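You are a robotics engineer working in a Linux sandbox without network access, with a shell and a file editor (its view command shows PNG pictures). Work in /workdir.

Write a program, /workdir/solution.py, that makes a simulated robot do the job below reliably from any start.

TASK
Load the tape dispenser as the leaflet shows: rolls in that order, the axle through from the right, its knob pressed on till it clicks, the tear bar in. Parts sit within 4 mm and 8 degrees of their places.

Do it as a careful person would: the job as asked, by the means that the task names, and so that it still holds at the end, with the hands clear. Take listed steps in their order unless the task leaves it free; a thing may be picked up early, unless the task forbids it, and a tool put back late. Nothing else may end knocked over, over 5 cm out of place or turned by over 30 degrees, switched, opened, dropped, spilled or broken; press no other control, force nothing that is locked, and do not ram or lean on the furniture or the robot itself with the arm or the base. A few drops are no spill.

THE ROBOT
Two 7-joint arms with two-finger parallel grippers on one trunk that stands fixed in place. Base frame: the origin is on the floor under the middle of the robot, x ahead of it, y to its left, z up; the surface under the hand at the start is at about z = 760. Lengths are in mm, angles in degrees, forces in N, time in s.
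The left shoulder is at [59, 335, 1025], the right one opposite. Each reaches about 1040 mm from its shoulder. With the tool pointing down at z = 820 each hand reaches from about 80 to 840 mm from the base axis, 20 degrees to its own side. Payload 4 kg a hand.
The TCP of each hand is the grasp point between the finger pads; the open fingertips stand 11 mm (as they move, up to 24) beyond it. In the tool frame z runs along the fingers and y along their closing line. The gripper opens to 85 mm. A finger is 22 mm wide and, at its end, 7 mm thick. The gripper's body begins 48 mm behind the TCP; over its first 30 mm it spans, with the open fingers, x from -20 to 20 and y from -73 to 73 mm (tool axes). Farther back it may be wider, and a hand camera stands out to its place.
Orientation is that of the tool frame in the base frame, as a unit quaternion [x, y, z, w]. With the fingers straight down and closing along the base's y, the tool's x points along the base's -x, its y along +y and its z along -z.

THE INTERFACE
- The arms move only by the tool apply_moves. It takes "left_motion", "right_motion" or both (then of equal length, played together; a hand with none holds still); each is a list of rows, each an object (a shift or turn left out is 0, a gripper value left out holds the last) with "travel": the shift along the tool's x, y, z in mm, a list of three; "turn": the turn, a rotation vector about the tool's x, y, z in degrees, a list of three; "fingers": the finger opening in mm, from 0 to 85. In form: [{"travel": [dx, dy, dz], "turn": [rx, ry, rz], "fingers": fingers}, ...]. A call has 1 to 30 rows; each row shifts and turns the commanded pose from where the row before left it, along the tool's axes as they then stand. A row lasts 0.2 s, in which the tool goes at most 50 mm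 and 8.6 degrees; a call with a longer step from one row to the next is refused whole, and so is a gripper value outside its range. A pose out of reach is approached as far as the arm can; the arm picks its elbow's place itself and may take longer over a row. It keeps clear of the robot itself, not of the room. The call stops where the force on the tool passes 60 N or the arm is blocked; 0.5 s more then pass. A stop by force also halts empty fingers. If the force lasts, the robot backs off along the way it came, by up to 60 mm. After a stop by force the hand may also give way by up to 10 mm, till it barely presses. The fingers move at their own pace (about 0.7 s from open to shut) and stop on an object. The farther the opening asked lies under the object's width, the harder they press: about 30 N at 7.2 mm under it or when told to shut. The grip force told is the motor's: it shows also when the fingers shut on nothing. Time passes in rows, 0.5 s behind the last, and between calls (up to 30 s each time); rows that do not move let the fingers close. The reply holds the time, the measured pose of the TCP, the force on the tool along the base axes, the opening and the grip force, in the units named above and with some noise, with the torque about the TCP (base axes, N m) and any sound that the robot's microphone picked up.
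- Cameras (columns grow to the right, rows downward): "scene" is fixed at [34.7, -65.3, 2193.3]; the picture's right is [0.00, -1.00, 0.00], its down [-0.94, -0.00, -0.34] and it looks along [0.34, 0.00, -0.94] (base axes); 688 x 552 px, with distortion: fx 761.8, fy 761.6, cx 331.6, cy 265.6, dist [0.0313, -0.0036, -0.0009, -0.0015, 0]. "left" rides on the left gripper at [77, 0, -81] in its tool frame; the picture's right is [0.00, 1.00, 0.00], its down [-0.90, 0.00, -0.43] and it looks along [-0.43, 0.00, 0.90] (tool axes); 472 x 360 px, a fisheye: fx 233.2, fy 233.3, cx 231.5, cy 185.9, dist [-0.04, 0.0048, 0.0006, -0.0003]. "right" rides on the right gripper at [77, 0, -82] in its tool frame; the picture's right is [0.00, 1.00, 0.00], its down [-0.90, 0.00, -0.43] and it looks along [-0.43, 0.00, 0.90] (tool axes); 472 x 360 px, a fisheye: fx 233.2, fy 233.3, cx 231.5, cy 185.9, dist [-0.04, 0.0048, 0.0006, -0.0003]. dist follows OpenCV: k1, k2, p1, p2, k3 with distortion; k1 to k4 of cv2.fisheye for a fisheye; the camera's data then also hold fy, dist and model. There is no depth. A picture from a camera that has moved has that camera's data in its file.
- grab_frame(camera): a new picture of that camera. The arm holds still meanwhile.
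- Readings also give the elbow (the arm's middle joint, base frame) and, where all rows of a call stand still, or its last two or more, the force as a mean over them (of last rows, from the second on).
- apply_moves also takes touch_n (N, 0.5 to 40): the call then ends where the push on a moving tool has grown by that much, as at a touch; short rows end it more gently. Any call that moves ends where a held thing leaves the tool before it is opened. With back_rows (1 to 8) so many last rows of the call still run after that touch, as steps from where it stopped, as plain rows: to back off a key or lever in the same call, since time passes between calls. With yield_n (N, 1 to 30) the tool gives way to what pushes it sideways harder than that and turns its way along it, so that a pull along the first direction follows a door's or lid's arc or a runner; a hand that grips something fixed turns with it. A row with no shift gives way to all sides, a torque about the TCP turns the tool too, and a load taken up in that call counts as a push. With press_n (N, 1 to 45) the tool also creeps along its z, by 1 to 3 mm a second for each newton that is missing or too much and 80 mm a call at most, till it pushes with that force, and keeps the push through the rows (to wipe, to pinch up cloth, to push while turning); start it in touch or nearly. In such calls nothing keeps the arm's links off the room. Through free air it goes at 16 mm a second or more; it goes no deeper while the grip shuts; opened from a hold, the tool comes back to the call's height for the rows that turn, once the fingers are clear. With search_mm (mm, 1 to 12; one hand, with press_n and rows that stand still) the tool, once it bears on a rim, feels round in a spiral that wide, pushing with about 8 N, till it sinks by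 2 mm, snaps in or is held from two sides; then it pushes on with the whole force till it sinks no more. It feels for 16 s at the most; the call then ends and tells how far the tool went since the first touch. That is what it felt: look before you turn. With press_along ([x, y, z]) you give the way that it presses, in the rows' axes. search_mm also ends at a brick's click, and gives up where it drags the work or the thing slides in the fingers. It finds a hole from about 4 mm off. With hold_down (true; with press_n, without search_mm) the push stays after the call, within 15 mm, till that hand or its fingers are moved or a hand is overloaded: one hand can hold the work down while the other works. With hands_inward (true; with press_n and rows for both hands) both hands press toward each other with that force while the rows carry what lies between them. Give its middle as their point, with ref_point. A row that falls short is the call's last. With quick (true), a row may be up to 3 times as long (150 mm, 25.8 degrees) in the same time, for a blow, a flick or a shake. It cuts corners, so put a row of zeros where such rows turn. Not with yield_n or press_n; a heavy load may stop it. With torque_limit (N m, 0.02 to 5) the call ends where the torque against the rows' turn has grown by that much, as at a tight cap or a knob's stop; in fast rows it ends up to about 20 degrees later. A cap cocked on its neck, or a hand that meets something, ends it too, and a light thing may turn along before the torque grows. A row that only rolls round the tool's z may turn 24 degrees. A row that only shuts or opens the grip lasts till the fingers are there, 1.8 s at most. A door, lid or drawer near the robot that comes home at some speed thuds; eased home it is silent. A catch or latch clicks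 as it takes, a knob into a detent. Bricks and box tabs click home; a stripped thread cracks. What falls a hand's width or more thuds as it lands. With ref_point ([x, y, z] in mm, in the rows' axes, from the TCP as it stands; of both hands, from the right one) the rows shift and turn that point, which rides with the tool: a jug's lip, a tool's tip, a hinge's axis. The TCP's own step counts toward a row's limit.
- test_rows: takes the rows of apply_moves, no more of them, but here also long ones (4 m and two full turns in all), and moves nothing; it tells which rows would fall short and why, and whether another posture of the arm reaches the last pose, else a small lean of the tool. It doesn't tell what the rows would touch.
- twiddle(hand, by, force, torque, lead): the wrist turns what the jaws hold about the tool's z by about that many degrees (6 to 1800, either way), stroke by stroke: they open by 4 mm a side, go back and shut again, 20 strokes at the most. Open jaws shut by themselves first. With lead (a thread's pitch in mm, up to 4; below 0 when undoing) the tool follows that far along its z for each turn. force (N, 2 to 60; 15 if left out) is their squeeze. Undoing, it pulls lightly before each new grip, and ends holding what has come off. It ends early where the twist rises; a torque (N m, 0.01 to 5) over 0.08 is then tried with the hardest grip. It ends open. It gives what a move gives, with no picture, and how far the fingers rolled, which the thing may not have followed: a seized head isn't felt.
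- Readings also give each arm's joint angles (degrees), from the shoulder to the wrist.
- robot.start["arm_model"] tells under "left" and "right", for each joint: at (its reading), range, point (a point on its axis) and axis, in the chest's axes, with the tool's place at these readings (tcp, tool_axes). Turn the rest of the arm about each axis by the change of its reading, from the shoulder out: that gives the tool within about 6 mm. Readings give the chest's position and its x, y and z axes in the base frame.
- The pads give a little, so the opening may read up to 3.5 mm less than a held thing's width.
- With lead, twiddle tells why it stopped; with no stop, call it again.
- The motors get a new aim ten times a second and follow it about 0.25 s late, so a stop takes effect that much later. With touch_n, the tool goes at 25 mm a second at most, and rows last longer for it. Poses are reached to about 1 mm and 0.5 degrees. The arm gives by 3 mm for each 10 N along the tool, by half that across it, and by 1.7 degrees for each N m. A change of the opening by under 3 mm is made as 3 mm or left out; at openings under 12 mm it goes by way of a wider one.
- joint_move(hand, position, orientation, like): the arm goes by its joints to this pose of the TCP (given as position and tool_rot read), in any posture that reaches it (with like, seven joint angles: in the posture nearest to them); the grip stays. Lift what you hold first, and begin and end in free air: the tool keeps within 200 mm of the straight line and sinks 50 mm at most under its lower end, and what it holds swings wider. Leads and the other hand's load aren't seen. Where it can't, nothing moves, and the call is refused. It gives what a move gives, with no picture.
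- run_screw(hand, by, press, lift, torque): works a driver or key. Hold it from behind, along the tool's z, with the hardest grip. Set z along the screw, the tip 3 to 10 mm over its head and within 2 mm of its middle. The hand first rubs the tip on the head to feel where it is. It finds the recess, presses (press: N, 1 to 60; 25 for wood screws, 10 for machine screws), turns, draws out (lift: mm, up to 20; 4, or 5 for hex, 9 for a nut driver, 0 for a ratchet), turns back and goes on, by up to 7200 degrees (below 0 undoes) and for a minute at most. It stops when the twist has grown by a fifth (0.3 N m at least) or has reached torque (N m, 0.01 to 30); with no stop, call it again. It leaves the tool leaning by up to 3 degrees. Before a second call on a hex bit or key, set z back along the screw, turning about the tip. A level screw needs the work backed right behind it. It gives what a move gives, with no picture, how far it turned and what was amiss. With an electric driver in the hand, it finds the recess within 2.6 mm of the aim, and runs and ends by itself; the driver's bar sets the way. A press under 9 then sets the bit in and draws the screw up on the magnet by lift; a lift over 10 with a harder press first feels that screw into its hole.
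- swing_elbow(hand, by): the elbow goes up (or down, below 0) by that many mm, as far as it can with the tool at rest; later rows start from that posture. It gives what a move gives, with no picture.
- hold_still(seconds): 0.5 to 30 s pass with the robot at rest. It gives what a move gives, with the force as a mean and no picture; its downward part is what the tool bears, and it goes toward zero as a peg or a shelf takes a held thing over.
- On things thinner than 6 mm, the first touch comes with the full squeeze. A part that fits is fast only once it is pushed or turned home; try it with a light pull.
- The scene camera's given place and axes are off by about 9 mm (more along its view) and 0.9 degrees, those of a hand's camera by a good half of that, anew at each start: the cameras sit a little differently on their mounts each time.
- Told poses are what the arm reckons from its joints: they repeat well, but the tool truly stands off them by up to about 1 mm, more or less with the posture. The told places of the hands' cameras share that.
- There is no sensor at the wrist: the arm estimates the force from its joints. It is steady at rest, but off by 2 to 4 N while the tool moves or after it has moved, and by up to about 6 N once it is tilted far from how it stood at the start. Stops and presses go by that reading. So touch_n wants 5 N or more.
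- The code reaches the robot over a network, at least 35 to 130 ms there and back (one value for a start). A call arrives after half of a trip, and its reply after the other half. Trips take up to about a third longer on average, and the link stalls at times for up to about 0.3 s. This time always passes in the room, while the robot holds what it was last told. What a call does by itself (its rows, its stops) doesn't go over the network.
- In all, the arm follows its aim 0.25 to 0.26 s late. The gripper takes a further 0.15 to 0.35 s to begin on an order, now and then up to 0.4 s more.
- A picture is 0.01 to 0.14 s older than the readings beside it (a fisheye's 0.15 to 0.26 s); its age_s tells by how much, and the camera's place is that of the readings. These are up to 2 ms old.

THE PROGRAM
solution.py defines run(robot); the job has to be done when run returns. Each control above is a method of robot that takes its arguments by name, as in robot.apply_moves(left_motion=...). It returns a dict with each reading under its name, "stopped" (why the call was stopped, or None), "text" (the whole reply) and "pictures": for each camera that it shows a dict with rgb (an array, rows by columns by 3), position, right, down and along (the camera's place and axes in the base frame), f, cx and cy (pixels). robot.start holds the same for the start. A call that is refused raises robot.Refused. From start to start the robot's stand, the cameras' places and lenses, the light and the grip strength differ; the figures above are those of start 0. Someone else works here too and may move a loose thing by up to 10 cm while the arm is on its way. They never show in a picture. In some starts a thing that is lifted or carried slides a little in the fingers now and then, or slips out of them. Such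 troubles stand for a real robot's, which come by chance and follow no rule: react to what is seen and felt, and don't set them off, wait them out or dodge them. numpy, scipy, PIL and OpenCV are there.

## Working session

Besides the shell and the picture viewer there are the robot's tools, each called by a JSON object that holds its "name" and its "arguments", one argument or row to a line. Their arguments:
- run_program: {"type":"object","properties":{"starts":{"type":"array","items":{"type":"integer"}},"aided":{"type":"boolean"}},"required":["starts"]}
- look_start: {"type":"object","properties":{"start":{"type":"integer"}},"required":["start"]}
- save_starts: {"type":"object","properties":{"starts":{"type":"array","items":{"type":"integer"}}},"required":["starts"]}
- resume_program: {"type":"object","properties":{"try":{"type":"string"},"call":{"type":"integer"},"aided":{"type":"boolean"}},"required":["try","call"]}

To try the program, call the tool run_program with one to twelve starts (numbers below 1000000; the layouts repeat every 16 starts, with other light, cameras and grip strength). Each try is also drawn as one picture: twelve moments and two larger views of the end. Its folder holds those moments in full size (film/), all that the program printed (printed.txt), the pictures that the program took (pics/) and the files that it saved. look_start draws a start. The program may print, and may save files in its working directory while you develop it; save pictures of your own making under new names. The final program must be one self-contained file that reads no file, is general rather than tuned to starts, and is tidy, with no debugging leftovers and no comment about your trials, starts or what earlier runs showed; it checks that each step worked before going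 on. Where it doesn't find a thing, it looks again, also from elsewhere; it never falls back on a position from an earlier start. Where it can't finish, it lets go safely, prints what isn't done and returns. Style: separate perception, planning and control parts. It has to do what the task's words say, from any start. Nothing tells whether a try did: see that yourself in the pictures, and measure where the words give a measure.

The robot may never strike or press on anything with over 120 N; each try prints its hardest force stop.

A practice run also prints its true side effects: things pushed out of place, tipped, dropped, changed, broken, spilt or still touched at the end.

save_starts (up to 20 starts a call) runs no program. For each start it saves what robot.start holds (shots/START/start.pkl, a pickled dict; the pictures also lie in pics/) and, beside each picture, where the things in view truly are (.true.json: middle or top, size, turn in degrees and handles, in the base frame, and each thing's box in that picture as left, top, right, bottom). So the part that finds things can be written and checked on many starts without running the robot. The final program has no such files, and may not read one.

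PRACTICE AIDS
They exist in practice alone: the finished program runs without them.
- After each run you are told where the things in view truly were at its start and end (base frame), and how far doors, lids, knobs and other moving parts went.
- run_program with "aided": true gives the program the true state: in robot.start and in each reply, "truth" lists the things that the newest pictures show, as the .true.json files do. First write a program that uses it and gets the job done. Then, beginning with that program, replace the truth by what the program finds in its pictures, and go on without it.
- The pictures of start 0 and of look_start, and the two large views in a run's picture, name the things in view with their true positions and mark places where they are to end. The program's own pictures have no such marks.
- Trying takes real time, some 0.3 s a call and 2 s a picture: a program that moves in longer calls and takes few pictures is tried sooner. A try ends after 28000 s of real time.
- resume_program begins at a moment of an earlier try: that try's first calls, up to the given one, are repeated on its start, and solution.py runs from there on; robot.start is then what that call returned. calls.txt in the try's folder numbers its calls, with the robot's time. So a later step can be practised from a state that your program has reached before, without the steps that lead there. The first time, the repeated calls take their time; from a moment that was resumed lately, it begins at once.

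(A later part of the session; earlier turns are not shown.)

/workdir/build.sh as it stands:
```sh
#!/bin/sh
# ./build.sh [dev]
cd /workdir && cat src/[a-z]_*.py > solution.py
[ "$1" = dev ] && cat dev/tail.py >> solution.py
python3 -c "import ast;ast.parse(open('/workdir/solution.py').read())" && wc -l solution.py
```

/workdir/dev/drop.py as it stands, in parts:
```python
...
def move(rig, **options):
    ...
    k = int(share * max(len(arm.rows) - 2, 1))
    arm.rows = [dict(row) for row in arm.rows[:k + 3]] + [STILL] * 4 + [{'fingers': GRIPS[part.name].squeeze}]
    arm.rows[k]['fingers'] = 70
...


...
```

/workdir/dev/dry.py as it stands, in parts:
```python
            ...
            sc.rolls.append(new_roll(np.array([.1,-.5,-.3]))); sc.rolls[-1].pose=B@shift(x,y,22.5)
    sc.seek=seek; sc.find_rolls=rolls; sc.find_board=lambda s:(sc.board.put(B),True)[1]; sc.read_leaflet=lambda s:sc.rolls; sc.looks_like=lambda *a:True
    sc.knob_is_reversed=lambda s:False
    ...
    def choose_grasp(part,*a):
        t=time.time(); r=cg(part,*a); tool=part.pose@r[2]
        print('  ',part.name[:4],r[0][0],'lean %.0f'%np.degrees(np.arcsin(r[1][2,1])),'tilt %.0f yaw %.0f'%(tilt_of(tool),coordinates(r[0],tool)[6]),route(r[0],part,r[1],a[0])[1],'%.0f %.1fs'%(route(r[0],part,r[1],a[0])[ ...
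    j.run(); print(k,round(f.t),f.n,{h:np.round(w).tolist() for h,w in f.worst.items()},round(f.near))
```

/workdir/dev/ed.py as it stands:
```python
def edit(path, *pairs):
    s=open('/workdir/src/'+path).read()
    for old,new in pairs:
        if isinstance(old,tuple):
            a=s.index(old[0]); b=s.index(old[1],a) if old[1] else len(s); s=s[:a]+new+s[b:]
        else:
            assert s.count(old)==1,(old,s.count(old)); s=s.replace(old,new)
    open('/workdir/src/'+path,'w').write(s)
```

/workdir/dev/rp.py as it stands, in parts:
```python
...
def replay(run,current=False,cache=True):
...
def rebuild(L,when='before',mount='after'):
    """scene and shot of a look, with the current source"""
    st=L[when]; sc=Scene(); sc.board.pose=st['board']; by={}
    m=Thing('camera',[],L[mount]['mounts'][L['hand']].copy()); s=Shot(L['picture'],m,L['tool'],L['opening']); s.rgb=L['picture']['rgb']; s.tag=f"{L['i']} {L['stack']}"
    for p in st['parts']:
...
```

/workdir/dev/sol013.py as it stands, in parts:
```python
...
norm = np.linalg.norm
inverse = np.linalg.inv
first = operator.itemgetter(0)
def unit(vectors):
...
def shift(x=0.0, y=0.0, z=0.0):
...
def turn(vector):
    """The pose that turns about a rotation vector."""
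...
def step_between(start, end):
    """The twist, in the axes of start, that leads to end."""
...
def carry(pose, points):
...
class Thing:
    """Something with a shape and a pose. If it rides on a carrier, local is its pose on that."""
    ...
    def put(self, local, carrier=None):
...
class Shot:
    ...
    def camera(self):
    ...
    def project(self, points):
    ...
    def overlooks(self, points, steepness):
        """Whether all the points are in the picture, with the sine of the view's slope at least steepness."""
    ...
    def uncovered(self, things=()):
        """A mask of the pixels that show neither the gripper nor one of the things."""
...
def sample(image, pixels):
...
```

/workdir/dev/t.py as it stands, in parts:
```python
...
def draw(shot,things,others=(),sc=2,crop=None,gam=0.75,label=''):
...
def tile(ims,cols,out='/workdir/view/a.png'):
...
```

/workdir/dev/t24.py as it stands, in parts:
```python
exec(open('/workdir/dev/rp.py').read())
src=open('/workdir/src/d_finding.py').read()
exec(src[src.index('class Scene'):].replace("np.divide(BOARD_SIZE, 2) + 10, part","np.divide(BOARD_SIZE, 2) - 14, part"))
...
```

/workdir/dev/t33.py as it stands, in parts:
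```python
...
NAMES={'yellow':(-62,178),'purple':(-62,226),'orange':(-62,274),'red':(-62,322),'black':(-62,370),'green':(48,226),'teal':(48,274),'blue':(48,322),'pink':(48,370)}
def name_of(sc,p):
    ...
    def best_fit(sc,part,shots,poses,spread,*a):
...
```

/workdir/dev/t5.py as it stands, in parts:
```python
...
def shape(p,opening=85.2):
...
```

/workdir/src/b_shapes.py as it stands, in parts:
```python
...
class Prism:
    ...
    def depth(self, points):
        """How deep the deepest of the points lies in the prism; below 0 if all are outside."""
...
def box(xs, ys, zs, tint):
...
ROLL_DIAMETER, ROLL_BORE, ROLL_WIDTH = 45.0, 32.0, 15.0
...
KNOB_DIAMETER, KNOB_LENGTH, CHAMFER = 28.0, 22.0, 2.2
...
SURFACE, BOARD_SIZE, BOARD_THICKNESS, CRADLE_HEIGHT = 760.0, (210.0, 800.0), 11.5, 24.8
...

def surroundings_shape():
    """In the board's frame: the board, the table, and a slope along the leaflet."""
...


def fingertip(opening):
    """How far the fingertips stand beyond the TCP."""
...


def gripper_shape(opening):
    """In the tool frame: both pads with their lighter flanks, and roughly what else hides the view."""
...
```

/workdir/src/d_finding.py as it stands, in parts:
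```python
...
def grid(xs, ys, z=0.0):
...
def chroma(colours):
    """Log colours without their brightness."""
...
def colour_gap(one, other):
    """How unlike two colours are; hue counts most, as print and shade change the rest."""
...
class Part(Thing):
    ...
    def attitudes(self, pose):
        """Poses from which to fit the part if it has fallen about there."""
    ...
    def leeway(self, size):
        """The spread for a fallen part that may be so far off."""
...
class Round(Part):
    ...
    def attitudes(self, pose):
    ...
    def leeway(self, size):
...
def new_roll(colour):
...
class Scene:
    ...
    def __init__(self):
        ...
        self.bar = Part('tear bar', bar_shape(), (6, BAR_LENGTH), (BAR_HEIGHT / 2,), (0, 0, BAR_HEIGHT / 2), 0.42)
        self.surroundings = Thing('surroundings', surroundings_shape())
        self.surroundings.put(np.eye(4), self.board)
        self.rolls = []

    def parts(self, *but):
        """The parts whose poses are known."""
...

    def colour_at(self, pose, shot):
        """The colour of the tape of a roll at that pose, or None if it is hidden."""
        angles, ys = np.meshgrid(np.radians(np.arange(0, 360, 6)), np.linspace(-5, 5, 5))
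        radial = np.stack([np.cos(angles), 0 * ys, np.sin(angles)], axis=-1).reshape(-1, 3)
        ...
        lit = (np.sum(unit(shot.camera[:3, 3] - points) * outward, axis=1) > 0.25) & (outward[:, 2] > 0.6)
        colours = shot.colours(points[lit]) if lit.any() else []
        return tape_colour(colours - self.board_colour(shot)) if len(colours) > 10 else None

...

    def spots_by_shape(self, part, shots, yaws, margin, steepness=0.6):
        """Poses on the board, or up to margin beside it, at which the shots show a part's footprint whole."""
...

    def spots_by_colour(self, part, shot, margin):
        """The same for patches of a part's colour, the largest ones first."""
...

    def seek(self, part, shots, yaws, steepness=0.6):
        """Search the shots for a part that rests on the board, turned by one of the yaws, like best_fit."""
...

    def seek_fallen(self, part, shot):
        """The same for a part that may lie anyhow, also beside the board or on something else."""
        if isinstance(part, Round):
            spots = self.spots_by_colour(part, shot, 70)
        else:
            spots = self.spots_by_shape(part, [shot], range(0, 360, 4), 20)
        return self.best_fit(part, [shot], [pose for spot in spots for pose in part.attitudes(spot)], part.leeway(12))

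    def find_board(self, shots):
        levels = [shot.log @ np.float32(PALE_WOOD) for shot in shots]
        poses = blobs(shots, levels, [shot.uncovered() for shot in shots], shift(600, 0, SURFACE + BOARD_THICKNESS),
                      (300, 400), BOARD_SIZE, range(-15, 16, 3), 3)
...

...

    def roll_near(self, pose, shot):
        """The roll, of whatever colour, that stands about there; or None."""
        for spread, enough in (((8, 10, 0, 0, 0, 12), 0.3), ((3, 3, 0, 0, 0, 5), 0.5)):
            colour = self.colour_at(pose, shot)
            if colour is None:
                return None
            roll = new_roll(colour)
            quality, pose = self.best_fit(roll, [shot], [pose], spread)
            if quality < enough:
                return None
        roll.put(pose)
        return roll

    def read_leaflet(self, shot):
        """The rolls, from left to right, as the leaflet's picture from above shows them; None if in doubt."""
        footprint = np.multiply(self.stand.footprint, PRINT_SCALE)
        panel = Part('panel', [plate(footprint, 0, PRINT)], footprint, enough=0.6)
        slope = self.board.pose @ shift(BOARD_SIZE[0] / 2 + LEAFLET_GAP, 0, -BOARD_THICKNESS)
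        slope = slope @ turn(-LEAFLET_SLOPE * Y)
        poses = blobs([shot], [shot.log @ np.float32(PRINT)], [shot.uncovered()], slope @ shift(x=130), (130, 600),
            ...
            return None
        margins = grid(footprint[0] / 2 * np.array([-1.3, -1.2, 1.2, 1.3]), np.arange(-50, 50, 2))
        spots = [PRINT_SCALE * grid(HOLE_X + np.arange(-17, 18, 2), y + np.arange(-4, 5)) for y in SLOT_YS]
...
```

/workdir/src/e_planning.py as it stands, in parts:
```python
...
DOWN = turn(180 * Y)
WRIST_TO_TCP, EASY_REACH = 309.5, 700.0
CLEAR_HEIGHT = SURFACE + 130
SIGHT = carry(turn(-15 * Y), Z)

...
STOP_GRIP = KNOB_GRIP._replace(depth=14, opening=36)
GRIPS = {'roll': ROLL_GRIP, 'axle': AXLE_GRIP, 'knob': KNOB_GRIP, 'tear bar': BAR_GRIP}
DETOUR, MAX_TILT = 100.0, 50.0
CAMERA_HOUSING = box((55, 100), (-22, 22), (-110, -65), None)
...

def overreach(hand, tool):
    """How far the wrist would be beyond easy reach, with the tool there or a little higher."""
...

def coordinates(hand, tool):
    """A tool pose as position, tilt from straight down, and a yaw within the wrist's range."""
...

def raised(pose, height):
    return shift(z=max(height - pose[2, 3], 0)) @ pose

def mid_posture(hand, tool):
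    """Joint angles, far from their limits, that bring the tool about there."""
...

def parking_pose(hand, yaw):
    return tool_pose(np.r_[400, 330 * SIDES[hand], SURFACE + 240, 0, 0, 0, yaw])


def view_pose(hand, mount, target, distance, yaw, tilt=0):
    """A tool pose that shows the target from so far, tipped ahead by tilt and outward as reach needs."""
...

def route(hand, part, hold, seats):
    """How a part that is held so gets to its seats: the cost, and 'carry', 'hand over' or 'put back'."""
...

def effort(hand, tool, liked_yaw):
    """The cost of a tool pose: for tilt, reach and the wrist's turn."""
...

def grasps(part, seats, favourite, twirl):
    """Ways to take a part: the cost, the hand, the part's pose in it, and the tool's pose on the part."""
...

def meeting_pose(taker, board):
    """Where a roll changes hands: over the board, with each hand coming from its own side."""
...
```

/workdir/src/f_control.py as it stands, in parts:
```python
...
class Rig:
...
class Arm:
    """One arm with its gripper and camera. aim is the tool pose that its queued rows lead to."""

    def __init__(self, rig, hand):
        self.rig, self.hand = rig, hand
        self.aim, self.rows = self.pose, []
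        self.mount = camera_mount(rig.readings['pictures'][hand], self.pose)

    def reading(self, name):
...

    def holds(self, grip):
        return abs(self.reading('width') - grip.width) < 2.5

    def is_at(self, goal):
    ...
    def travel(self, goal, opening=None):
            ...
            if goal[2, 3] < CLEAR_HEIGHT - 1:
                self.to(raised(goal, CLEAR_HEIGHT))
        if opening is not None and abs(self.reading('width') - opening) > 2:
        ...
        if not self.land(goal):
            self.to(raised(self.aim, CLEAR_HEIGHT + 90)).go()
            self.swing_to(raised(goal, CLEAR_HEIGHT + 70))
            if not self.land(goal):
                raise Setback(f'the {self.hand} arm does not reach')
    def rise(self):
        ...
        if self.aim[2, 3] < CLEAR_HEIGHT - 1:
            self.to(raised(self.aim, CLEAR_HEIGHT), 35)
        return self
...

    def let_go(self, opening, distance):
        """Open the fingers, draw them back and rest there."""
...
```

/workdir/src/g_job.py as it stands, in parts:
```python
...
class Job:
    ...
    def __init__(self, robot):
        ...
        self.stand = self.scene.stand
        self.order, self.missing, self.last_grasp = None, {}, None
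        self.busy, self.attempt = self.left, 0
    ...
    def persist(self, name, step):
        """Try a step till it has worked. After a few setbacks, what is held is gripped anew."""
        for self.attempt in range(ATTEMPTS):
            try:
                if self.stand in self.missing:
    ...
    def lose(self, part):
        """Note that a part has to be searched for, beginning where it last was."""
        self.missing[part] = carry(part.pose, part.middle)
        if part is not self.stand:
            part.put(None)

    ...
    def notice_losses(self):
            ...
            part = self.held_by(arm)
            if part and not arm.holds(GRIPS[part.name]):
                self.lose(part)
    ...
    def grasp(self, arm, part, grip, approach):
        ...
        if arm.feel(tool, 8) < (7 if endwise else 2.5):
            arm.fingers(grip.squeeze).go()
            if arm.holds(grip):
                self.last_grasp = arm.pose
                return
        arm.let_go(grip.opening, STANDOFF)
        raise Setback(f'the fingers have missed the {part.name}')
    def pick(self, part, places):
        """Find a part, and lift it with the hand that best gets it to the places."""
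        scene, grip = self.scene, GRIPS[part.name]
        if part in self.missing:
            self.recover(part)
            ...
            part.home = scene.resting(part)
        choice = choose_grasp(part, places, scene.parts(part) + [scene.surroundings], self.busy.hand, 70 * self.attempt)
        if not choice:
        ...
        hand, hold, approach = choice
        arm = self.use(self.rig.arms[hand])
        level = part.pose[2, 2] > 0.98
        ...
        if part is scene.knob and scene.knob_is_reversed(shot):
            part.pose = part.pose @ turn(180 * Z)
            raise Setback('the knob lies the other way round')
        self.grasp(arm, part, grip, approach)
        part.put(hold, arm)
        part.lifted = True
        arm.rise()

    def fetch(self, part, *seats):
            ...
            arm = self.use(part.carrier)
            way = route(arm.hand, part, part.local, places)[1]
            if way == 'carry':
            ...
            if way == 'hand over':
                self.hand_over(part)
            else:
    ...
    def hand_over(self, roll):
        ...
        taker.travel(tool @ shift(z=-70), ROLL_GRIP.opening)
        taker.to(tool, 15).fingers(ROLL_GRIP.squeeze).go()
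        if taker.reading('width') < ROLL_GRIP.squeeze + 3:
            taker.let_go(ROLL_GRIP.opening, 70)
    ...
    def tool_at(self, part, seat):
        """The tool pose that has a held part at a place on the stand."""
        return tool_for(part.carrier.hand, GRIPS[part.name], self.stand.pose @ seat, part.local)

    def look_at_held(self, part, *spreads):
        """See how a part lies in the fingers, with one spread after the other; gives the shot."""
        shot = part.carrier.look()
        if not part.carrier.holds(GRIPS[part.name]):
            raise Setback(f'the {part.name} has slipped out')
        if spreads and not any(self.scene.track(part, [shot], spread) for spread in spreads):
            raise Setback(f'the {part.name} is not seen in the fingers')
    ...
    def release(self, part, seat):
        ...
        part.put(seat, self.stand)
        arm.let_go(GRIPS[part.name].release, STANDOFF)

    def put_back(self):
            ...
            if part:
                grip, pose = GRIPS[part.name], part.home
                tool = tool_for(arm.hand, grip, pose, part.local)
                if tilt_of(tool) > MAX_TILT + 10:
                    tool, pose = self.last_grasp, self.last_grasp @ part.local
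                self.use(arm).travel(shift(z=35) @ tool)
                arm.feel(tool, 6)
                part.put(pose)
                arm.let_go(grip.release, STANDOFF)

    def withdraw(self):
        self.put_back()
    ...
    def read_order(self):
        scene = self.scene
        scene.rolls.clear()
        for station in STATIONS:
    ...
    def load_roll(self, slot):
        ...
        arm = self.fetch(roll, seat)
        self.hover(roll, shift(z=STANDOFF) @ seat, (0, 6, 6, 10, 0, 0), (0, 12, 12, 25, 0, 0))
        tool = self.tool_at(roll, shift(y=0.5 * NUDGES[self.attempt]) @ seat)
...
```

```bash
cd /workdir && cp -r src dev/src_017 && python3 - <<'E'
exec(open('dev/ed.py').read())
edit('b_shapes.py',
 (('def surroundings_shape','def fingertip'),'''def table_shape():
    """In the board's frame: the board and the table under it."""
    across, along = np.divide(BOARD_SIZE, 2)
    return [box((-across, across), (-along, along), (-50, 0), None),
            box((-across - 100, across + 250), (-along - 200, along + 200), (-50, -BOARD_THICKNESS), None)]


def leaflet_shape():
    """The sheet and the room behind it. Its origin is on its foot, under its picture from above."""
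    return [box((0, 270), (-85, 335), (-250, 0), None)]


'''))
edit('d_finding.py',
 ('''        self.surroundings = Thing('surroundings', surroundings_shape())
        self.surroundings.put(np.eye(4), self.board)
''','''        self.table, self.leaflet = Thing('table', table_shape()), Thing('leaflet', leaflet_shape())
        self.table.put(np.eye(4), self.board)
'''),
 ('''    def colour_at(self, pose, shot):
        """The colour of the tape of a roll at that pose, or None if it is hidden."""
''','''    def colour_at(self, pose, shot, end=0):
        """The colour of the tape of a roll at that pose, or of its end toward -x or +x; None if it is hidden."""
'''),
 ('''        colours = shot.colours(points[lit]) if lit.any() else []
''','''        lit &= np.tile(end * radial[:, 0], 2) >= 0.45 * abs(end)
        colours = shot.colours(points[lit]) if lit.any() else []
'''),
 (('    def spots_by_colour','    def seek('),'''    def spots_by_colour(self, part, shot):
        """The same for patches of a part's colour on or around the board; large ones near the board come first."""
        half, plane = np.divide(BOARD_SIZE, 2), self.board.pose @ shift(z=part.heights[0])
        points = grid(*(np.arange(-reach, reach, 2) for reach in half + 200))
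        pixels = shot.project(carry(plane, points))
        alike = colour_gap(sample(shot.log, pixels) - self.board_colour(shot), part.colour) < 0.22
        alike = np.uint8(alike & (sample(shot.uncovered(), pixels) > 0.5))
        stats = cv2.connectedComponentsWithStats(cv2.morphologyEx(alike, cv2.MORPH_CLOSE, np.ones((3, 3))))[2][1:]
        found = []
        for left, top, width, height, area in stats:
            middle = points[top + height // 2, left + width // 2]
            place = carry(plane, middle[None])
            printed = self.leaflet.shape[0].depth(carry(inverse(self.leaflet.pose), place)) > 15
            if 30 < area < 1500 and not printed and shot.overlooks(place, 0.6):
                found.append((area / (1 + np.maximum(np.abs(middle[:2]) - half, 0).max() / 40), shift(*place[0])))
        return [spot for _, spot in sorted(found, key=first, reverse=True)[:6]]

    def grounded(self, part, pose, shot):
        """A pose moved along the line of sight till the part lies on the board, or on the table beside it."""
        beside = np.any(2 * np.abs(carry(inverse(self.board.pose), pose[:3, 3])[:2]) > BOARD_SIZE)
        lowest = carry(pose, part.shape[0].points)[:, 2].min()
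        ray = pose[:3, 3] - shot.camera[:3, 3]
        return shift(*ray / ray[2] * (self.board.place[2] - beside * BOARD_THICKNESS - lowest)) @ pose

'''),
 (('''        if isinstance(part, Round):
''','    def find_board'),'''        if isinstance(part, Round):
            poses = [pose for spot in self.spots_by_colour(part, shot) for pose in part.attitudes(spot)]
            poses += [self.grounded(part, pose, shot) for pose in poses]
        else:
            spots = self.spots_by_shape(part, [shot], range(0, 360, 4), 20)
            poses = [pose for spot in spots for pose in part.attitudes(spot)]
        return self.best_fit(part, [shot], poses, part.leeway(12))

'''),
 (('    def roll_near','    def read_leaflet'),'''    def roll_near(self, pose, shot):
        """The roll, of whatever colour, that stands about there; or None.

        A faint outline will do if, unlike a shadow or the knob, one vivid colour fills it from end to end.
        """
        for spread in ((8, 10, 0, 0, 0, 12), (3, 3, 0, 0, 0, 5)):
            colour = self.colour_at(pose, shot)
            if colour is None:
                return None
            roll = new_roll(colour)
            quality, pose = self.best_fit(roll, [shot], [pose], spread)
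            if quality < 0.28:
                return None
        roll.put(pose)
        ends = [self.colour_at(pose, shot, end) for end in (-1, 1)]
        filled = all(end is not None and colour_gap(end, colour) < 0.35 for end in ends)
        return roll if quality > 0.7 or filled and norm(chroma(colour)) > 0.22 else None

'''),
 ('''        margins = grid(''','''        self.leaflet.pose = slope @ shift(y=carry(inverse(slope), panel.place)[1])
        margins = grid('''),
)
E
cat dev/t27.py; cat dev/t25.py; cat > dev/t36.py <<'E'
__name__='x'
exec(open('/workdir/dev/t33.py').read())
from collections import Counter
m0=match; M=[]
def match(g):
    r=m0(g); M.append(r); return r
for run,Ls in data:
    sc=None
    for L in Ls[:4]:
        s0,s,by=rebuild(L); sc=sc or s0
        if 'view_board' in L['stack']: sc.find_rolls(s)
        else: M.clear(); o=sc.read_leaflet(s)
    names=[name_of(sc,r.place) for r in sc.rolls]
    print(run,len(names),'missing',set(NAMES)-set(names),'false',[np.round(carry(inverse(sc.board.pose),r.place)[:2]).tolist() for r,n in zip(sc.rolls,names) if n=='false'],o and ''.join(name_of(sc,r.place)[0] for r in o),M and np.round(M[0][1:],2), sc.leaflet.pose is not None and np.round(carry(inverse(sc.board.pose),sc.leaflet.place)))
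E
python3 dev/t36.py
```

```text
exec(open('/workdir/dev/t25.py').read())
only=sys.argv[1]
def tilt(p): return np.degrees(np.arccos(abs(p[2,1])))
for e in entries():
    if only not in e['name']: continue
    sc,part,far,near,true=setup(e); t=time.time()
    R=[sc.seek_fallen(part,s) for s in far]; t1=time.time()-t
    c=np.array(true['centre']); mid=lambda p:carry(p,(0,101.5,0)) if part is sc.axle else p[:3,3]
    out=' '.join(f"{q:.2f}"+(f"({norm(mid(p)-c):.0f})" if p is not None else '') for q,p in R)
    q,p=max(R,key=first)
    if p is not None:
        t=time.time(); q2,p2=sc.best_fit(part,near,[p]+part.attitudes(p),part.leeway(10)); t2=time.time()-t
        if p2 is not None:
            part.pose=p2; out+=f" | {q2:.2f} {[round(support(part,s,sc.parts()),2) for s in near]} err {np.round(mid(p2)-c,1)} tilt {tilt(p2):.0f} yaw {heading(p2):.0f} {t2:.1f}s"
    print(e['start'],e['name'][:6],true['tilt'],f'{t1:.1f}s',out)
exec(open('/workdir/dev/rp.py').read())
def entries():
    for k in range(8):
        for e in pickle.load(open(f'/workdir/runs/015_start{k}/log.pkl','rb')):
            e['start']=k
            if e['near']: yield e
def setup(e):
    L=lambda d:dict(before=e['state'],after=e['state'],hand=d['hand'],picture=d['picture'],tool=d['tool'],opening=d['opening'],i=e['start'],stack=e['name'])
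    sc,_,by=rebuild(L(e['near'][0]))
    far=[rebuild(L(d))[1] for d in e['far']]; near=[rebuild(L(d))[1] for d in e['near']]
    true=[t for d in e['near']+e['far'][-1:] for t in d['truth'] if e['name'] in t['name']][0]
    if 'roll' in e['name']: part=new_roll(e['colour']); sc.rolls.append(part)
    else: part={'knob':sc.knob,'tear bar':sc.bar,'axle':sc.axle}[e['name']]
    return sc,part,far,near,true
def crop(s,p,r,sc_=2,things=(),others=(),label=''):
    im=draw(s,things,others,sc=sc_,label=' '); c=(s.project(np.array(p,float))*sc_).astype(int); r=int(r*sc_)
    im=np.pad(im,((r,r),(r,r),(0,0)))[max(c[1],0):max(c[1],0)+2*r,max(c[0],0):max(c[0],0)+2*r].copy()
    cv2.putText(im,label,(2,12),0,0.42,(255,255,0),1); return im
013_start16 9 missing set() false [] typrgob [0.18 0.21] [113. 252. -12.]
013_start17 9 missing set() false [] typrgob [0.15 0.21] [113. 254. -12.]
013_start18 9 missing set() false [] typrgob [0.17 0.17] [113. 253. -12.]
013_start19 9 missing set() false [] typrgob [0.2  0.16] [113. 254. -11.]
013_start20 9 missing set() false [] typrgob [0.18 0.25] [113. 252. -12.]
013_start21 9 missing set() false [] typrgob [0.16 0.24] [113. 255. -12.]
013_start22 9 missing set() false [] typrgob [0.19 0.16] [113. 254. -12.]
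013_start23 9 missing set() false [] typrgob [0.18 0.21] [113. 252. -12.]
013_start24 9 missing set() false [] typrgob [0.18 0.17] [113. 253. -12.]
013_start25 8 missing {'black', 'pink'} false [[-67.0, 365.0]] typrgob [0.19 0.47] [113. 250. -12.]
013_start26 9 missing set() false [] typrgob [0.17 0.25] [113. 255. -12.]
013_start27 9 missing set() false [] typrgob [0.17 0.19] [113. 254. -12.]Traceback (most recent call last):
  File "/workdir/dev/t36.py", line 13, in <module>
    names=[name_of(sc,r.place) for r in sc.rolls]
                                        ^^^^^^^^
AttributeError: 'NoneType' object has no attribute 'rolls'
```

```bash
cd /workdir && sed -i 's/^for run,Ls in data:/for run,Ls in [d for d in data if d[1]][int(sys.argv[1]):]:/' dev/t36.py && python3 dev/t36.py 12 & cd /workdir && python3 - <<'E'
s=open('dev/rp.py').read()
s=s.replace("    m=Thing('camera',[],L[mount]","    if sc.board.pose is not None: sc.leaflet.pose=sc.board.pose@shift(113,253,-11.5)@turn(-60*Y)\n    m=Thing('camera',[],L[mount]")
open('dev/rp.py','w').write(s)
E
cd /workdir && python3 dev/t27.py roll; wait
```

```text
017_start0 8 missing {'pink'} false [] typrgob [0.14 0.56] [113. 255. -12.]
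017_start1 9 missing set() false [] typrgob [0.17 0.23] [113. 253. -12.]
017_start2 9 missing set() false [] typrgob [0.13 0.27] [113. 253. -12.]
017_start3 9 missing set() false [] typrgob [0.18 0.25] [113. 255. -12.]
017_start4 9 missing set() false [] typrgob [0.15 0.28] [113. 258. -12.]
017_start5 9 missing set() false [] typrgob [0.22 0.14] [113. 254. -12.]
017_start6 9 missing set() false [] typrgob [0.17 0.19] [113. 255. -12.]
017_start7 9 missing set() false [] typrgob [0.15 0.18] [113. 254. -12.]
0 orange 90 7.4s 0.74(4) | 0.76 [np.float64(0.75), np.float64(0.76)] err [ 0.3  0.9 -0.9] tilt 90 yaw -1 1.2s
0 purple 90 1.7s 0.76(1) | 0.78 [np.float64(0.79), np.float64(0.78)] err [ 0.4 -0.   0.2] tilt 90 yaw 179 1.0s
0 red ta 0 3.4s 0.80(5) | 0.70 [np.float64(0.76), np.float64(0.64)] err [0.4 0.7 3.7] tilt 14 yaw -122 1.1s
1 purple 90 1.4s 0.86(1) | 0.83 [np.float64(0.86), np.float64(0.8)] err [-1.   0.7 -0. ] tilt 90 yaw -180 1.0s
1 orange 90 4.8s 0.55(9) | 0.46 [np.float64(0.49), np.float64(0.43)] err [2.5 1.  1.8] tilt 88 yaw -0 1.4s
1 red ta 162 3.6s 0.88(2) | 0.89 [np.float64(0.89), np.float64(0.88)] err [-0.8  0.5  0.3] tilt 19 yaw 116 1.1s
2 orange 90 11.5s 0.69(3) | 0.66 [np.float64(0.64), np.float64(0.68)] err [-1.   0.9 -1.7] tilt 89 yaw 17 1.6s
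2 green  90 2.1s 0.93(2) | 0.90 [np.float64(0.89), np.float64(0.91)] err [-0.5  1.4  0.7] tilt 90 yaw -1 1.5s
2 teal t 90 2.2s 0.72(7) | 0.80 [np.float64(0.75), np.float64(0.84)] err [-0.5  0.5 -0.5] tilt 89 yaw 179 1.5s
3 orange 90 1.8s 0.73(4) | 0.80 [np.float64(0.8), np.float64(0.8)] err [ 0.5  0.3 -0. ] tilt 90 yaw -180 1.3s
3 teal t 90 1.8s 0.80(1) | 0.78 [np.float64(0.8), np.float64(0.76)] err [-0.4  0.7 -1.3] tilt 90 yaw 6 1.2s
3 blue t 37 1.8s 0.69(0) | 0.75 [np.float64(0.81), np.float64(0.69)] err [-0. -0.  1.] tilt 38 yaw -69 1.2s
4 purple 90 2.1s 0.79(2) | 0.80 [np.float64(0.8), np.float64(0.8)] err [ 0.1 -0.7  0.4] tilt 90 yaw 1 1.4s
4 green  90 5.2s 0.86(1) 0.81(2) | 0.78 [np.float64(0.85), np.float64(0.71)] err [ 0.5 -0.6  2.3] tilt 90 yaw 0 1.3s
4 blue t 155 3.7s 0.81(9) 0.79(1) | 0.85 [np.float64(0.88), np.float64(0.82)] err [-0.3 -0.1  2.4] tilt 27 yaw -3 1.4s
5 blue t 90 1.7s 0.67(3) | 0.75 [np.float64(0.69), np.float64(0.81)] err [ 0.3 -0.3  0.4] tilt 87 yaw -4 1.2s
5 red ta 0 5.3s 0.90(5) | 0.89 [np.float64(0.89), np.float64(0.9)] err [ 0.8 -0.   1. ] tilt 1 yaw 0 1.3s
5 purple 145 1.9s 0.85(3) | 0.84 [np.float64(0.86), np.float64(0.82)] err [-0.1 -0.2 -0. ] tilt 34 yaw 1 1.3s
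6 orange 90 6.6s 0.75(2) | 0.70 [np.float64(0.75), np.float64(0.66)] err [-0.7 -0.7 -0.1] tilt 90 yaw -180 1.3s
6 blue t 90 1.6s 0.56(19) | 0.51 [np.float64(0.53), np.float64(0.48)] err [ 0.8 10.5 19.1] tilt 82 yaw 98 1.2s
6 green  0 2.0s 0.81(5) | 0.85 [np.float64(0.86), np.float64(0.84)] err [0.1 0.5 2.1] tilt 3 yaw -0 1.3s
7 orange 90 10.6s 0.77(1) | 0.73 [np.float64(0.73), np.float64(0.74)] err [ 0.1 -0.4 -1. ] tilt 90 yaw -180 1.3s
7 teal t 10 5.5s 0.85(3) 0.79(2) 0.80(6) | 0.85 [np.float64(0.88), np.float64(0.82)] err [0.9 0.2 1.3] tilt 9 yaw -178 1.3s
7 yellow 90 1.8s 0.74(12) | 0.68 [np.float64(0.77), np.float64(0.58)] err [-0.1 -1.4 -4. ] tilt 86 yaw 1 1.2s
```

```bash
cd /workdir && python3 - <<'E'
exec(open('dev/ed.py').read())
edit('e_planning.py',
 ('''WRIST_TO_TCP, EASY_REACH = 309.5, 700.0
CLEAR_HEIGHT = SURFACE + 130
''','''WRIST_TO_TCP, EASY_REACH, FULL_REACH = 309.5, 700.0, 720.0
PARKING_AHEAD, PARKING_ASIDE, PARKING_ROOM = 340.0, 480.0, 320.0
CLEAR_HEIGHT = SURFACE + 130
'''),
 (('GRIPS = {','DETOUR, MAX'),'''
# Where there is no room beside a part, it is taken by its ends, and put back to be gripped anew.
ROLL_END_GRIP = Grip((), (180, 0), 18, 0, 24, 0, (), ROLL_WIDTH, 29, 8, 25)
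KNOB_END_GRIP = Grip((), (180,), 18, 0, 40, 0, (), KNOB_LENGTH, 36, 0, 32)
GRIPS = {'roll': (ROLL_GRIP, ROLL_END_GRIP), 'axle': (AXLE_GRIP,), 'tear bar': (BAR_GRIP,),
         'knob': (KNOB_GRIP, KNOB_END_GRIP, KNOB_END_GRIP._replace(yaws=(0,)))}
Grasp = namedtuple('Grasp', 'hand grip hold approach')
'''),
 (('def overreach','def coordinates'),'''def parking_place(side):
    return np.array([PARKING_AHEAD, PARKING_ASIDE * side, SURFACE + 240])


def overreach(hand, tool):
    """How far the wrist would be beyond easy reach, there or a little higher, or too near the parked hand."""
    wrist = carry(tool, -WRIST_TO_TCP * Z) - shoulder(hand)
    room = norm((tool[:3, 3] - parking_place(-SIDES[hand]))[:2])
    return max(norm(wrist) - EASY_REACH, norm(wrist + 70 * Z) - EASY_REACH, PARKING_ROOM - room, 0)


'''),
 (('def raised','def mid_posture'),'''def raised(hand, tool, height):
    """A tool pose lifted to at least that height, and drawn toward the shoulder as far as reach needs."""
    tool = shift(z=max(height - tool[2, 3], 0)) @ tool
    wrist = carry(tool, -WRIST_TO_TCP * Z) - shoulder(hand)
    excess = norm(wrist[:2]) - np.sqrt(max(FULL_REACH ** 2 - wrist[2] ** 2, 0))
    return shift(*-max(excess, 0) * unit(wrist[:2])) @ tool


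'''),
 (('def parking_pose','def view_pose'),'''def parking_pose(hand, yaw):
    return tool_pose(np.r_[parking_place(SIDES[hand]), 0, 0, 0, yaw])


'''),
 (('def route','def effort'),'''def route(hand, grip, hold, home, seats):
    """How a part that is held so gets to its seats: the cost, and 'carry', 'hand over' or 'put back'."""
    lean = np.degrees(np.arcsin(min(abs(hold[2, 1]), 1)))
    if lean > MAX_TILT + 5:
        return DETOUR, 'hand over'
    routes = [(DETOUR + lean + spin_for(hand, grip, home, hold)[1], 'put back')]
    if hand in grip.hands and lean < grip.lean + 18:
        routes.append((0.5 * lean + max(spin_for(hand, grip, seat, hold)[1] for seat in seats), 'carry'))
    return min(routes)


'''),
 (('def grasps','def meeting_pose'),'''def grasps(part, grip, seats):
    """Ways to take a part with a grip, each with its cost. hold is the part's pose in the tool frame, and
    approach the tool's in the part's frame; they differ by a turn that leaves the part as it is."""
    symmetries = [turn((yaw - grip.yaws[0]) * Z) @ turn(spin * Y)
                  for yaw in grip.yaws for spin in range(0, 360 if grip.spin else 1, 4)]
    leans = [*range(-grip.lean, grip.lean + 1, 5), *grip.steep, *np.negative(grip.steep)]
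    for hand, lean in itertools.product(SIDES, leans):
        hold = hold_pose(grip, lean)
        onward = route(hand, grip, hold, part.home, seats)[0]
        for approach in symmetries @ inverse(hold):
            tool = part.pose @ approach
            if tilt_of(tool) < MAX_TILT:
                yield onward + effort(hand, tool, grip.yaws[0]), Grasp(hand, grip, hold, approach)


def choose_grasp(part, seats, obstacles, favourite, failed):
    """The best grasp that leaves the gripper some room and is unlike those that have failed; or None."""
    grippers = {grip: Thing('gripper', gripper_shape(grip.opening) + [CAMERA_HOUSING]) for grip in GRIPS[part.name]}
    least, choice = 4 * DETOUR, None
    for cost, grasp in sorted((way for grip in grippers for way in grasps(part, grip, seats)), key=first):
        cost += 12 * (grasp.hand != favourite)
        cost += sum(20 + 30 * (norm(step_between(other.approach, grasp.approach)[3:]) < 25)
                    for other in failed if other.hand == grasp.hand)
        if cost < least:
            gripper = grippers[grasp.grip]
            gripper.pose = part.pose @ grasp.approach
            depth = max(overlap(gripper, obstacle) for obstacle in obstacles)
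            cost += 20 * max(depth + 2, 0)
            if depth < 3 + len(failed) and cost < least:
                least, choice = cost, grasp
    return choice


'''))
edit('f_control.py',
 ('''    """One arm with its gripper and camera. aim is the tool pose that its queued rows lead to."""
''','''    """One arm with its gripper and camera.

    aim is the tool pose that its queued rows lead to; it last shut its fingers with grip, at gripped_at.
    """
'''),
 ('''        self.aim, self.rows = self.pose, []
        self.mount''','''        self.aim, self.rows = self.pose, []
        self.grip = self.gripped_at = None
        self.mount'''),
 ('''    def holds(self, grip):
        return abs(self.reading('width') - grip.width) < 2.5
''','''    def holds(self):
        return abs(self.reading('width') - self.grip.width) < 2.5
'''),
 ("self.to(raised(goal, CLEAR_HEIGHT))","self.to(raised(self.hand, goal, CLEAR_HEIGHT))"),
 ('''            self.to(raised(self.aim, CLEAR_HEIGHT + 90)).go()
            self.swing_to(raised(goal, CLEAR_HEIGHT + 70))
''','''            self.to(raised(self.hand, self.pose, CLEAR_HEIGHT + 90)).go()
            self.swing_to(raised(self.hand, goal, CLEAR_HEIGHT + 70))
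'''),
 ("self.to(raised(self.aim, CLEAR_HEIGHT), 35)","self.to(raised(self.hand, self.aim, CLEAR_HEIGHT), 35)"),
 ('''    def let_go(self, opening, distance):''','''    def shut(self, grip):
        self.fingers(grip.squeeze).go()
        self.grip, self.gripped_at = grip, self.pose

    def let_go(self, opening, distance):'''),
)
edit('g_job.py',
 ("self.order, self.missing, self.last_grasp = None, {}, None","self.order, self.missing, self.failed_grasps = None, {}, []"),
 ('''        for self.attempt in range(ATTEMPTS):
''','''        self.failed_grasps.clear()
        for self.attempt in range(ATTEMPTS):
'''),
 ('''        self.missing[part] = carry(part.pose, part.middle)
''','''        self.missing[part] = carry(part.pose, part.middle)
        self.failed_grasps.clear()
'''),
 ("if part and not arm.holds(GRIPS[part.name]):","if part and not arm.holds():"),
 ('''            arm.fingers(grip.squeeze).go()
            if arm.holds(grip):
                self.last_grasp = arm.pose
                return
''','''            arm.shut(grip)
            if arm.holds():
                return
'''),
 ("        scene, grip = self.scene, GRIPS[part.name]\n","        scene = self.scene\n"),
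 (("        choice = choose_grasp","        arm = self.use(self.rig.arms[hand])"),'''        obstacles = scene.parts(part) + [scene.table, scene.leaflet]
        choice = choose_grasp(part, places, obstacles, self.busy.hand, self.failed_grasps)
        if not choice:
            self.lose(part)
            raise Setback(f'there is no room to grip the {part.name}')
        self.failed_grasps.append(choice)
        hand, grip, hold, approach = choice
'''),
 ('''            part.pose = part.pose @ turn(180 * Z)
''','''            part.pose = part.pose @ turn(180 * Z)
            self.failed_grasps.clear()
'''),
 ('''        part.put(hold, arm)
        part.lifted = True
''','''        self.failed_grasps.clear()
        part.put(hold, arm)
        part.lifted = True
'''),
 ("route(arm.hand, part, part.local, places)[1]","route(arm.hand, arm.grip, part.local, part.home, places)[1]"),
 ('''        taker.to(tool, 15).fingers(ROLL_GRIP.squeeze).go()
''','''        taker.to(tool, 15).shut(ROLL_GRIP)
'''),
 ("tool_for(part.carrier.hand, GRIPS[part.name], ","tool_for(part.carrier.hand, part.carrier.grip, "),
 ("if not part.carrier.holds(GRIPS[part.name]):","if not part.carrier.holds():"),
 ("arm.let_go(GRIPS[part.name].release, STANDOFF)","arm.let_go(arm.grip.release, STANDOFF)"),
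 ('''                grip, pose = GRIPS[part.name], part.home
                tool = tool_for(arm.hand, grip, pose, part.local)
                if tilt_of(tool) > MAX_TILT + 10:
                    tool, pose = self.last_grasp, self.last_grasp @ part.local
''','''                tool, pose = tool_for(arm.hand, arm.grip, part.home, part.local), part.home
                if tilt_of(tool) > MAX_TILT + 10:
                    tool, pose = arm.gripped_at, arm.gripped_at @ part.local
'''),
 ("                arm.let_go(grip.release, STANDOFF)\n\n    def withdraw","                arm.let_go(arm.grip.release, STANDOFF)\n\n    def withdraw"),
)
s=open('dev/dry.py').read()
s=s.replace("sc.read_leaflet=lambda s:sc.rolls;","sc.read_leaflet=lambda s:sc.rolls; sc.leaflet.pose=B@shift(113,253,-11.5)@turn(-60*Y);")
s=s.replace("tool=part.pose@r[2]","tool=part.pose@r.approach; ro=route(r.hand,r.grip,r.hold,part.home,a[0])").replace("r[1][2,1]","r.hold[2,1]").replace("route(r[0],part,r[1],a[0])[1]","ro[1]").replace("route(r[0],part,r[1],a[0])[0]","ro[0]")
open('dev/dry.py','w').write(s)
s=open('dev/drop.py').read().replace("GRIPS[part.name].squeeze","arm.grip.squeeze"); open('dev/drop.py','w').write(s)
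E
grep -n 'GRIPS\|surroundings\|last_grasp' src/*.py; python3 dev/dry.py
```

```text
src/b_shapes.py:145:    """Only its top: the sides mirror their surroundings."""
src/e_planning.py:35:GRIPS = {'roll': (ROLL_GRIP, ROLL_END_GRIP), 'axle': (AXLE_GRIP,), 'tear bar': (BAR_GRIP,),
src/e_planning.py:178:    grippers = {grip: Thing('gripper', gripper_shape(grip.opening) + [CAMERA_HOUSING]) for grip in GRIPS[part.name]}
   roll l lean 0 tilt 0 yaw 90 carry 2 0.2s;   roll l lean 0 tilt 0 yaw 90 carry 4 0.2s;   roll l lean 0 tilt 0 yaw 90 carry 6 0.2s;   roll l lean 0 tilt 0 yaw 90 carry 10 0.2s;   roll l lean 0 tilt 0 yaw 90 carry 12 0.1s;   roll r lean 0 tilt 0 yaw 90 carry 0 0.1s;   roll r lean 5 tilt 21 yaw 91 carry 3 0.3s;   axle r lean -0 tilt 0 yaw 270 carry 0 0.0s;   knob l lean -0 tilt 0 yaw 270 carry 0 0.1s;   tear r lean -0 tilt 0 yaw 270 carry 0 0.0s;The dispenser is loaded.
0 261 117 {'left': [694.0, 63.0, 311.0], 'right': [691.0, 42.0, 289.0]} 209
   roll l lean 0 tilt 0 yaw 90 carry 0 0.2s;   roll l lean 0 tilt 0 yaw 90 carry 0 0.3s;   roll l lean 0 tilt 0 yaw 90 carry 0 0.2s;   roll l lean 0 tilt 0 yaw 90 carry 0 0.2s;   roll l lean 0 tilt 0 yaw 90 carry 0 0.2s;   roll l lean 0 tilt 0 yaw 90 carry 0 0.2s;   roll l lean 0 tilt 0 yaw 90 carry 3 0.2s;   axle r lean -0 tilt 0 yaw 270 carry 0 0.0s;   knob l lean -0 tilt 0 yaw 270 carry 0 0.1s;   tear r lean -0 tilt 0 yaw 270 carry 0 0.1s;The dispenser is loaded.
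1 259 117 {'left': [698.0, 99.0, 310.0], 'right': [611.0, 57.0, 285.0]} 209
   roll r lean 10 tilt 16 yaw 91 carry 5 0.2s;   roll r lean 0 tilt 0 yaw 90 carry 2 0.2s;   roll r lean 0 tilt 0 yaw 90 carry 0 0.2s;   roll r lean 0 tilt 4 yaw 90 carry 0 0.2s;   roll r lean 0 tilt 12 yaw 90 carry 0 0.2s;   roll r lean 0 tilt 0 yaw 90 carry 0 0.2s;   roll r lean 5 tilt 21 yaw 91 carry 3 0.2s;   axle r lean -0 tilt 0 yaw 270 carry 4 0.0s;   knob l lean -0 tilt 8 yaw 270 carry 26 0.1s;   tear r lean -0 tilt 0 yaw 270 carry 0 0.0s;The dispenser is loaded.
2 262 117 {'left': [699.0, 127.0, 312.0], 'right': [703.0, 51.0, 295.0]} 209
   roll l lean 0 tilt 0 yaw 90 carry 14 0.2s;   roll l lean 0 tilt 0 yaw 90 carry 16 0.2s;   roll l lean 0 tilt 0 yaw 90 carry 18 0.2s;   roll l lean 0 tilt 0 yaw 90 carry 20 0.2s;   roll l lean 0 tilt 4 yaw 90 carry 22 0.2s;   roll l lean 0 tilt 0 yaw 90 carry 28 0.2s;   roll l lean -5 tilt 5 yaw 90 carry 26 0.2s;   axle r lean -0 tilt 0 yaw 270 carry 2 0.0s;   knob l lean -0 tilt 0 yaw 270 carry 10 0.1s;   tear r lean -0 tilt 0 yaw 270 carry 1 0.0s;The dispenser is loaded.
4 261 117 {'left': [701.0, 96.0, 303.0], 'right': [696.0, 63.0, 281.0]} 209
```

```bash
cd /workdir && cat > dev/t37.py <<'E'
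exec(open('/workdir/dev/rp.py').read())
ims=[]
for k in range(8):
    Ls=replay(f'017_start{k}')
    for i,L in enumerate(Ls):
        if 'hand_over' in L['stack'] and i+1<len(Ls):
            for M in (L,Ls[i+1]):
                sc,s,by=rebuild(M); r=[p for p in sc.rolls if p.carrier not in (None,sc.stand)][0]; out=[]
                for sp in (((0,8,6,15,0,0),(0,12,12,30,0,0)) if M is L else ((0,6,6,10,0,0),(2,10,10,20,0,14))):
                    q,p=sc.best_fit(r,[s],[r.pose],sp); out.append(f'{q:.2f} {np.round(step_between(r.pose,p),1)}')
                r.pose=p; ims.append(draw(s,[r],sc.parts(),sc=1.5,crop=(250,250),label=f'{k}:{M["i"]} {q:.2f}'))
                print(k,M['i'],M['stack'][:22],M['opening'],*out)
tile(ims,6)
E
python3 dev/t37.py
```

```text
2 35 look_at_held<hand_over 45.2 0.71 [ 0.   2.1  1.  -2.4  0.  -0. ] 0.70 [-0.   2.1  1.  -2.4 -0.  -0. ]Traceback (most recent call last):
  File "/workdir/dev/t37.py", line 8, in <module>
    sc,s,by=rebuild(M); r=[p for p in sc.rolls if p.carrier not in (None,sc.stand)][0]; out=[]
                          ~~~~~~~~~~~~~~~~~~~~~~~~~~~~~~~~~~~~~~~~~~~~~~~~~~~~~~~~~^^^
IndexError: list index out of range
```

```bash
cd /workdir && sed -i 's/r=\[p for p in sc.rolls if p.carrier not in (None,sc.stand)\]\[0\]; out=\[\]/r=([p for p in sc.rolls if p.carrier not in (None,sc.stand)]+[None])[0]; out=[]\n                if not r: print(k,M["i"],M["stack"],"none"); continue/' dev/t37.py && python3 dev/t37.py; grep -A2 'hand_over' runs/017_start2/trace.txt | cut -c1-250
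```

```text
2 35 look_at_held<hand_over 45.2 0.71 [ 0.   2.1  1.  -2.4  0.  -0. ] 0.70 [-0.   2.1  1.  -2.4 -0.  -0. ]
2 36 aim_at<pick<pick<fetch<load_roll none
4 37 look_at_held<hand_over 45.2 0.87 [ 0.  -1.6 -0.5  0.   0.  -0. ] 0.87 [ 0.  -1.6 -0.5  0.   0.  -0. ]
4 38 look_at_held<hover<loa 45.2 0.68 [-0.   1.7 -0.3 -1.2  0.  -0. ] 0.67 [ 0.3  2.2 -0.8 -2.  -0.  -0.5]
5 38 look_at_held<hand_over 44.8 0.75 [ 0.  -1.3  1.1  1.8 -0.  -0. ] 0.74 [ 0.  -1.3  1.1  1.8 -0.  -0. ]
5 39 aim_at<pick<pick<fetch<load_roll none
7 67 look_at_held<hand_over 45.6 0.52 [ 0.  -1.3 -3.1 15.8 -0.   0. ] 0.51 [ 0.  -1.2 -3.  16.5 -0.  -0. ]
7 68 look_at_held<hover<loa 47.2 0.44 [ 0.  -2.8 -1.2 -0.9  0.  -0. ] 0.72 [ 0.3 -0.7 -3.1 -0.6  0.4 10.1]
35 #115 216s r look_at_held<hand_over<fetch<LR | roll2 0.71 [2.1, 1.0, -2.4] | #122 6  l:d[0.3, -0.1, 0.5] F[1, 0, -1]
36 #126 245s r aim_at<pick<pick<fetch<LR | roll2 0.84 [1.0, -0.5, 0.7] | #128 8  r:d[-0.3, 0.2, 0.3] F[0, 0, 2]
37 #131 253s r look_at_held<hover<LR | roll2 0.59 [0.1, -0.4, 0.4] | stand 0.63 [-0.6, -0.3, 0.0] | #133 8  r:d[0.8, -0.0, 0.1] F[1, -1, 2]
```

```bash
cd /workdir && python3 - <<'E'
exec(open('dev/ed.py').read())
edit('d_finding.py',
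 ('''    def spots_by_shape(''','''    def follow(self, part, shot, spreads):
        """The same with the first of the spreads that does about as well as any."""
        fits = [self.best_fit(part, [shot], [part.pose], spread) for spread in spreads]
        best = max(map(first, fits))
        if best >= part.enough:
            part.pose = next(pose for quality, pose in fits if quality > best - 0.06)
        return best >= part.enough

    def spots_by_shape('''))
edit('g_job.py',
 ('''        """See how a part lies in the fingers, with one spread after the other; gives the shot."""''','''        """See how a part lies in the fingers, if spreads are given; gives the shot."""'''),
 ("if spreads and not any(self.scene.track(part, [shot], spread) for spread in spreads):","if spreads and not self.scene.follow(part, shot, spreads):"),
 ("(0, 6, 6, 10, 0, 0), (0, 12, 12, 25, 0, 0))","(0, 6, 6, 10, 0, 0), (0, 12, 12, 25, 0, 12))"))
E
./build.sh && cat dev/drop.py dev/tail.py >> solution.py
```

```text
1706 solution.py
```

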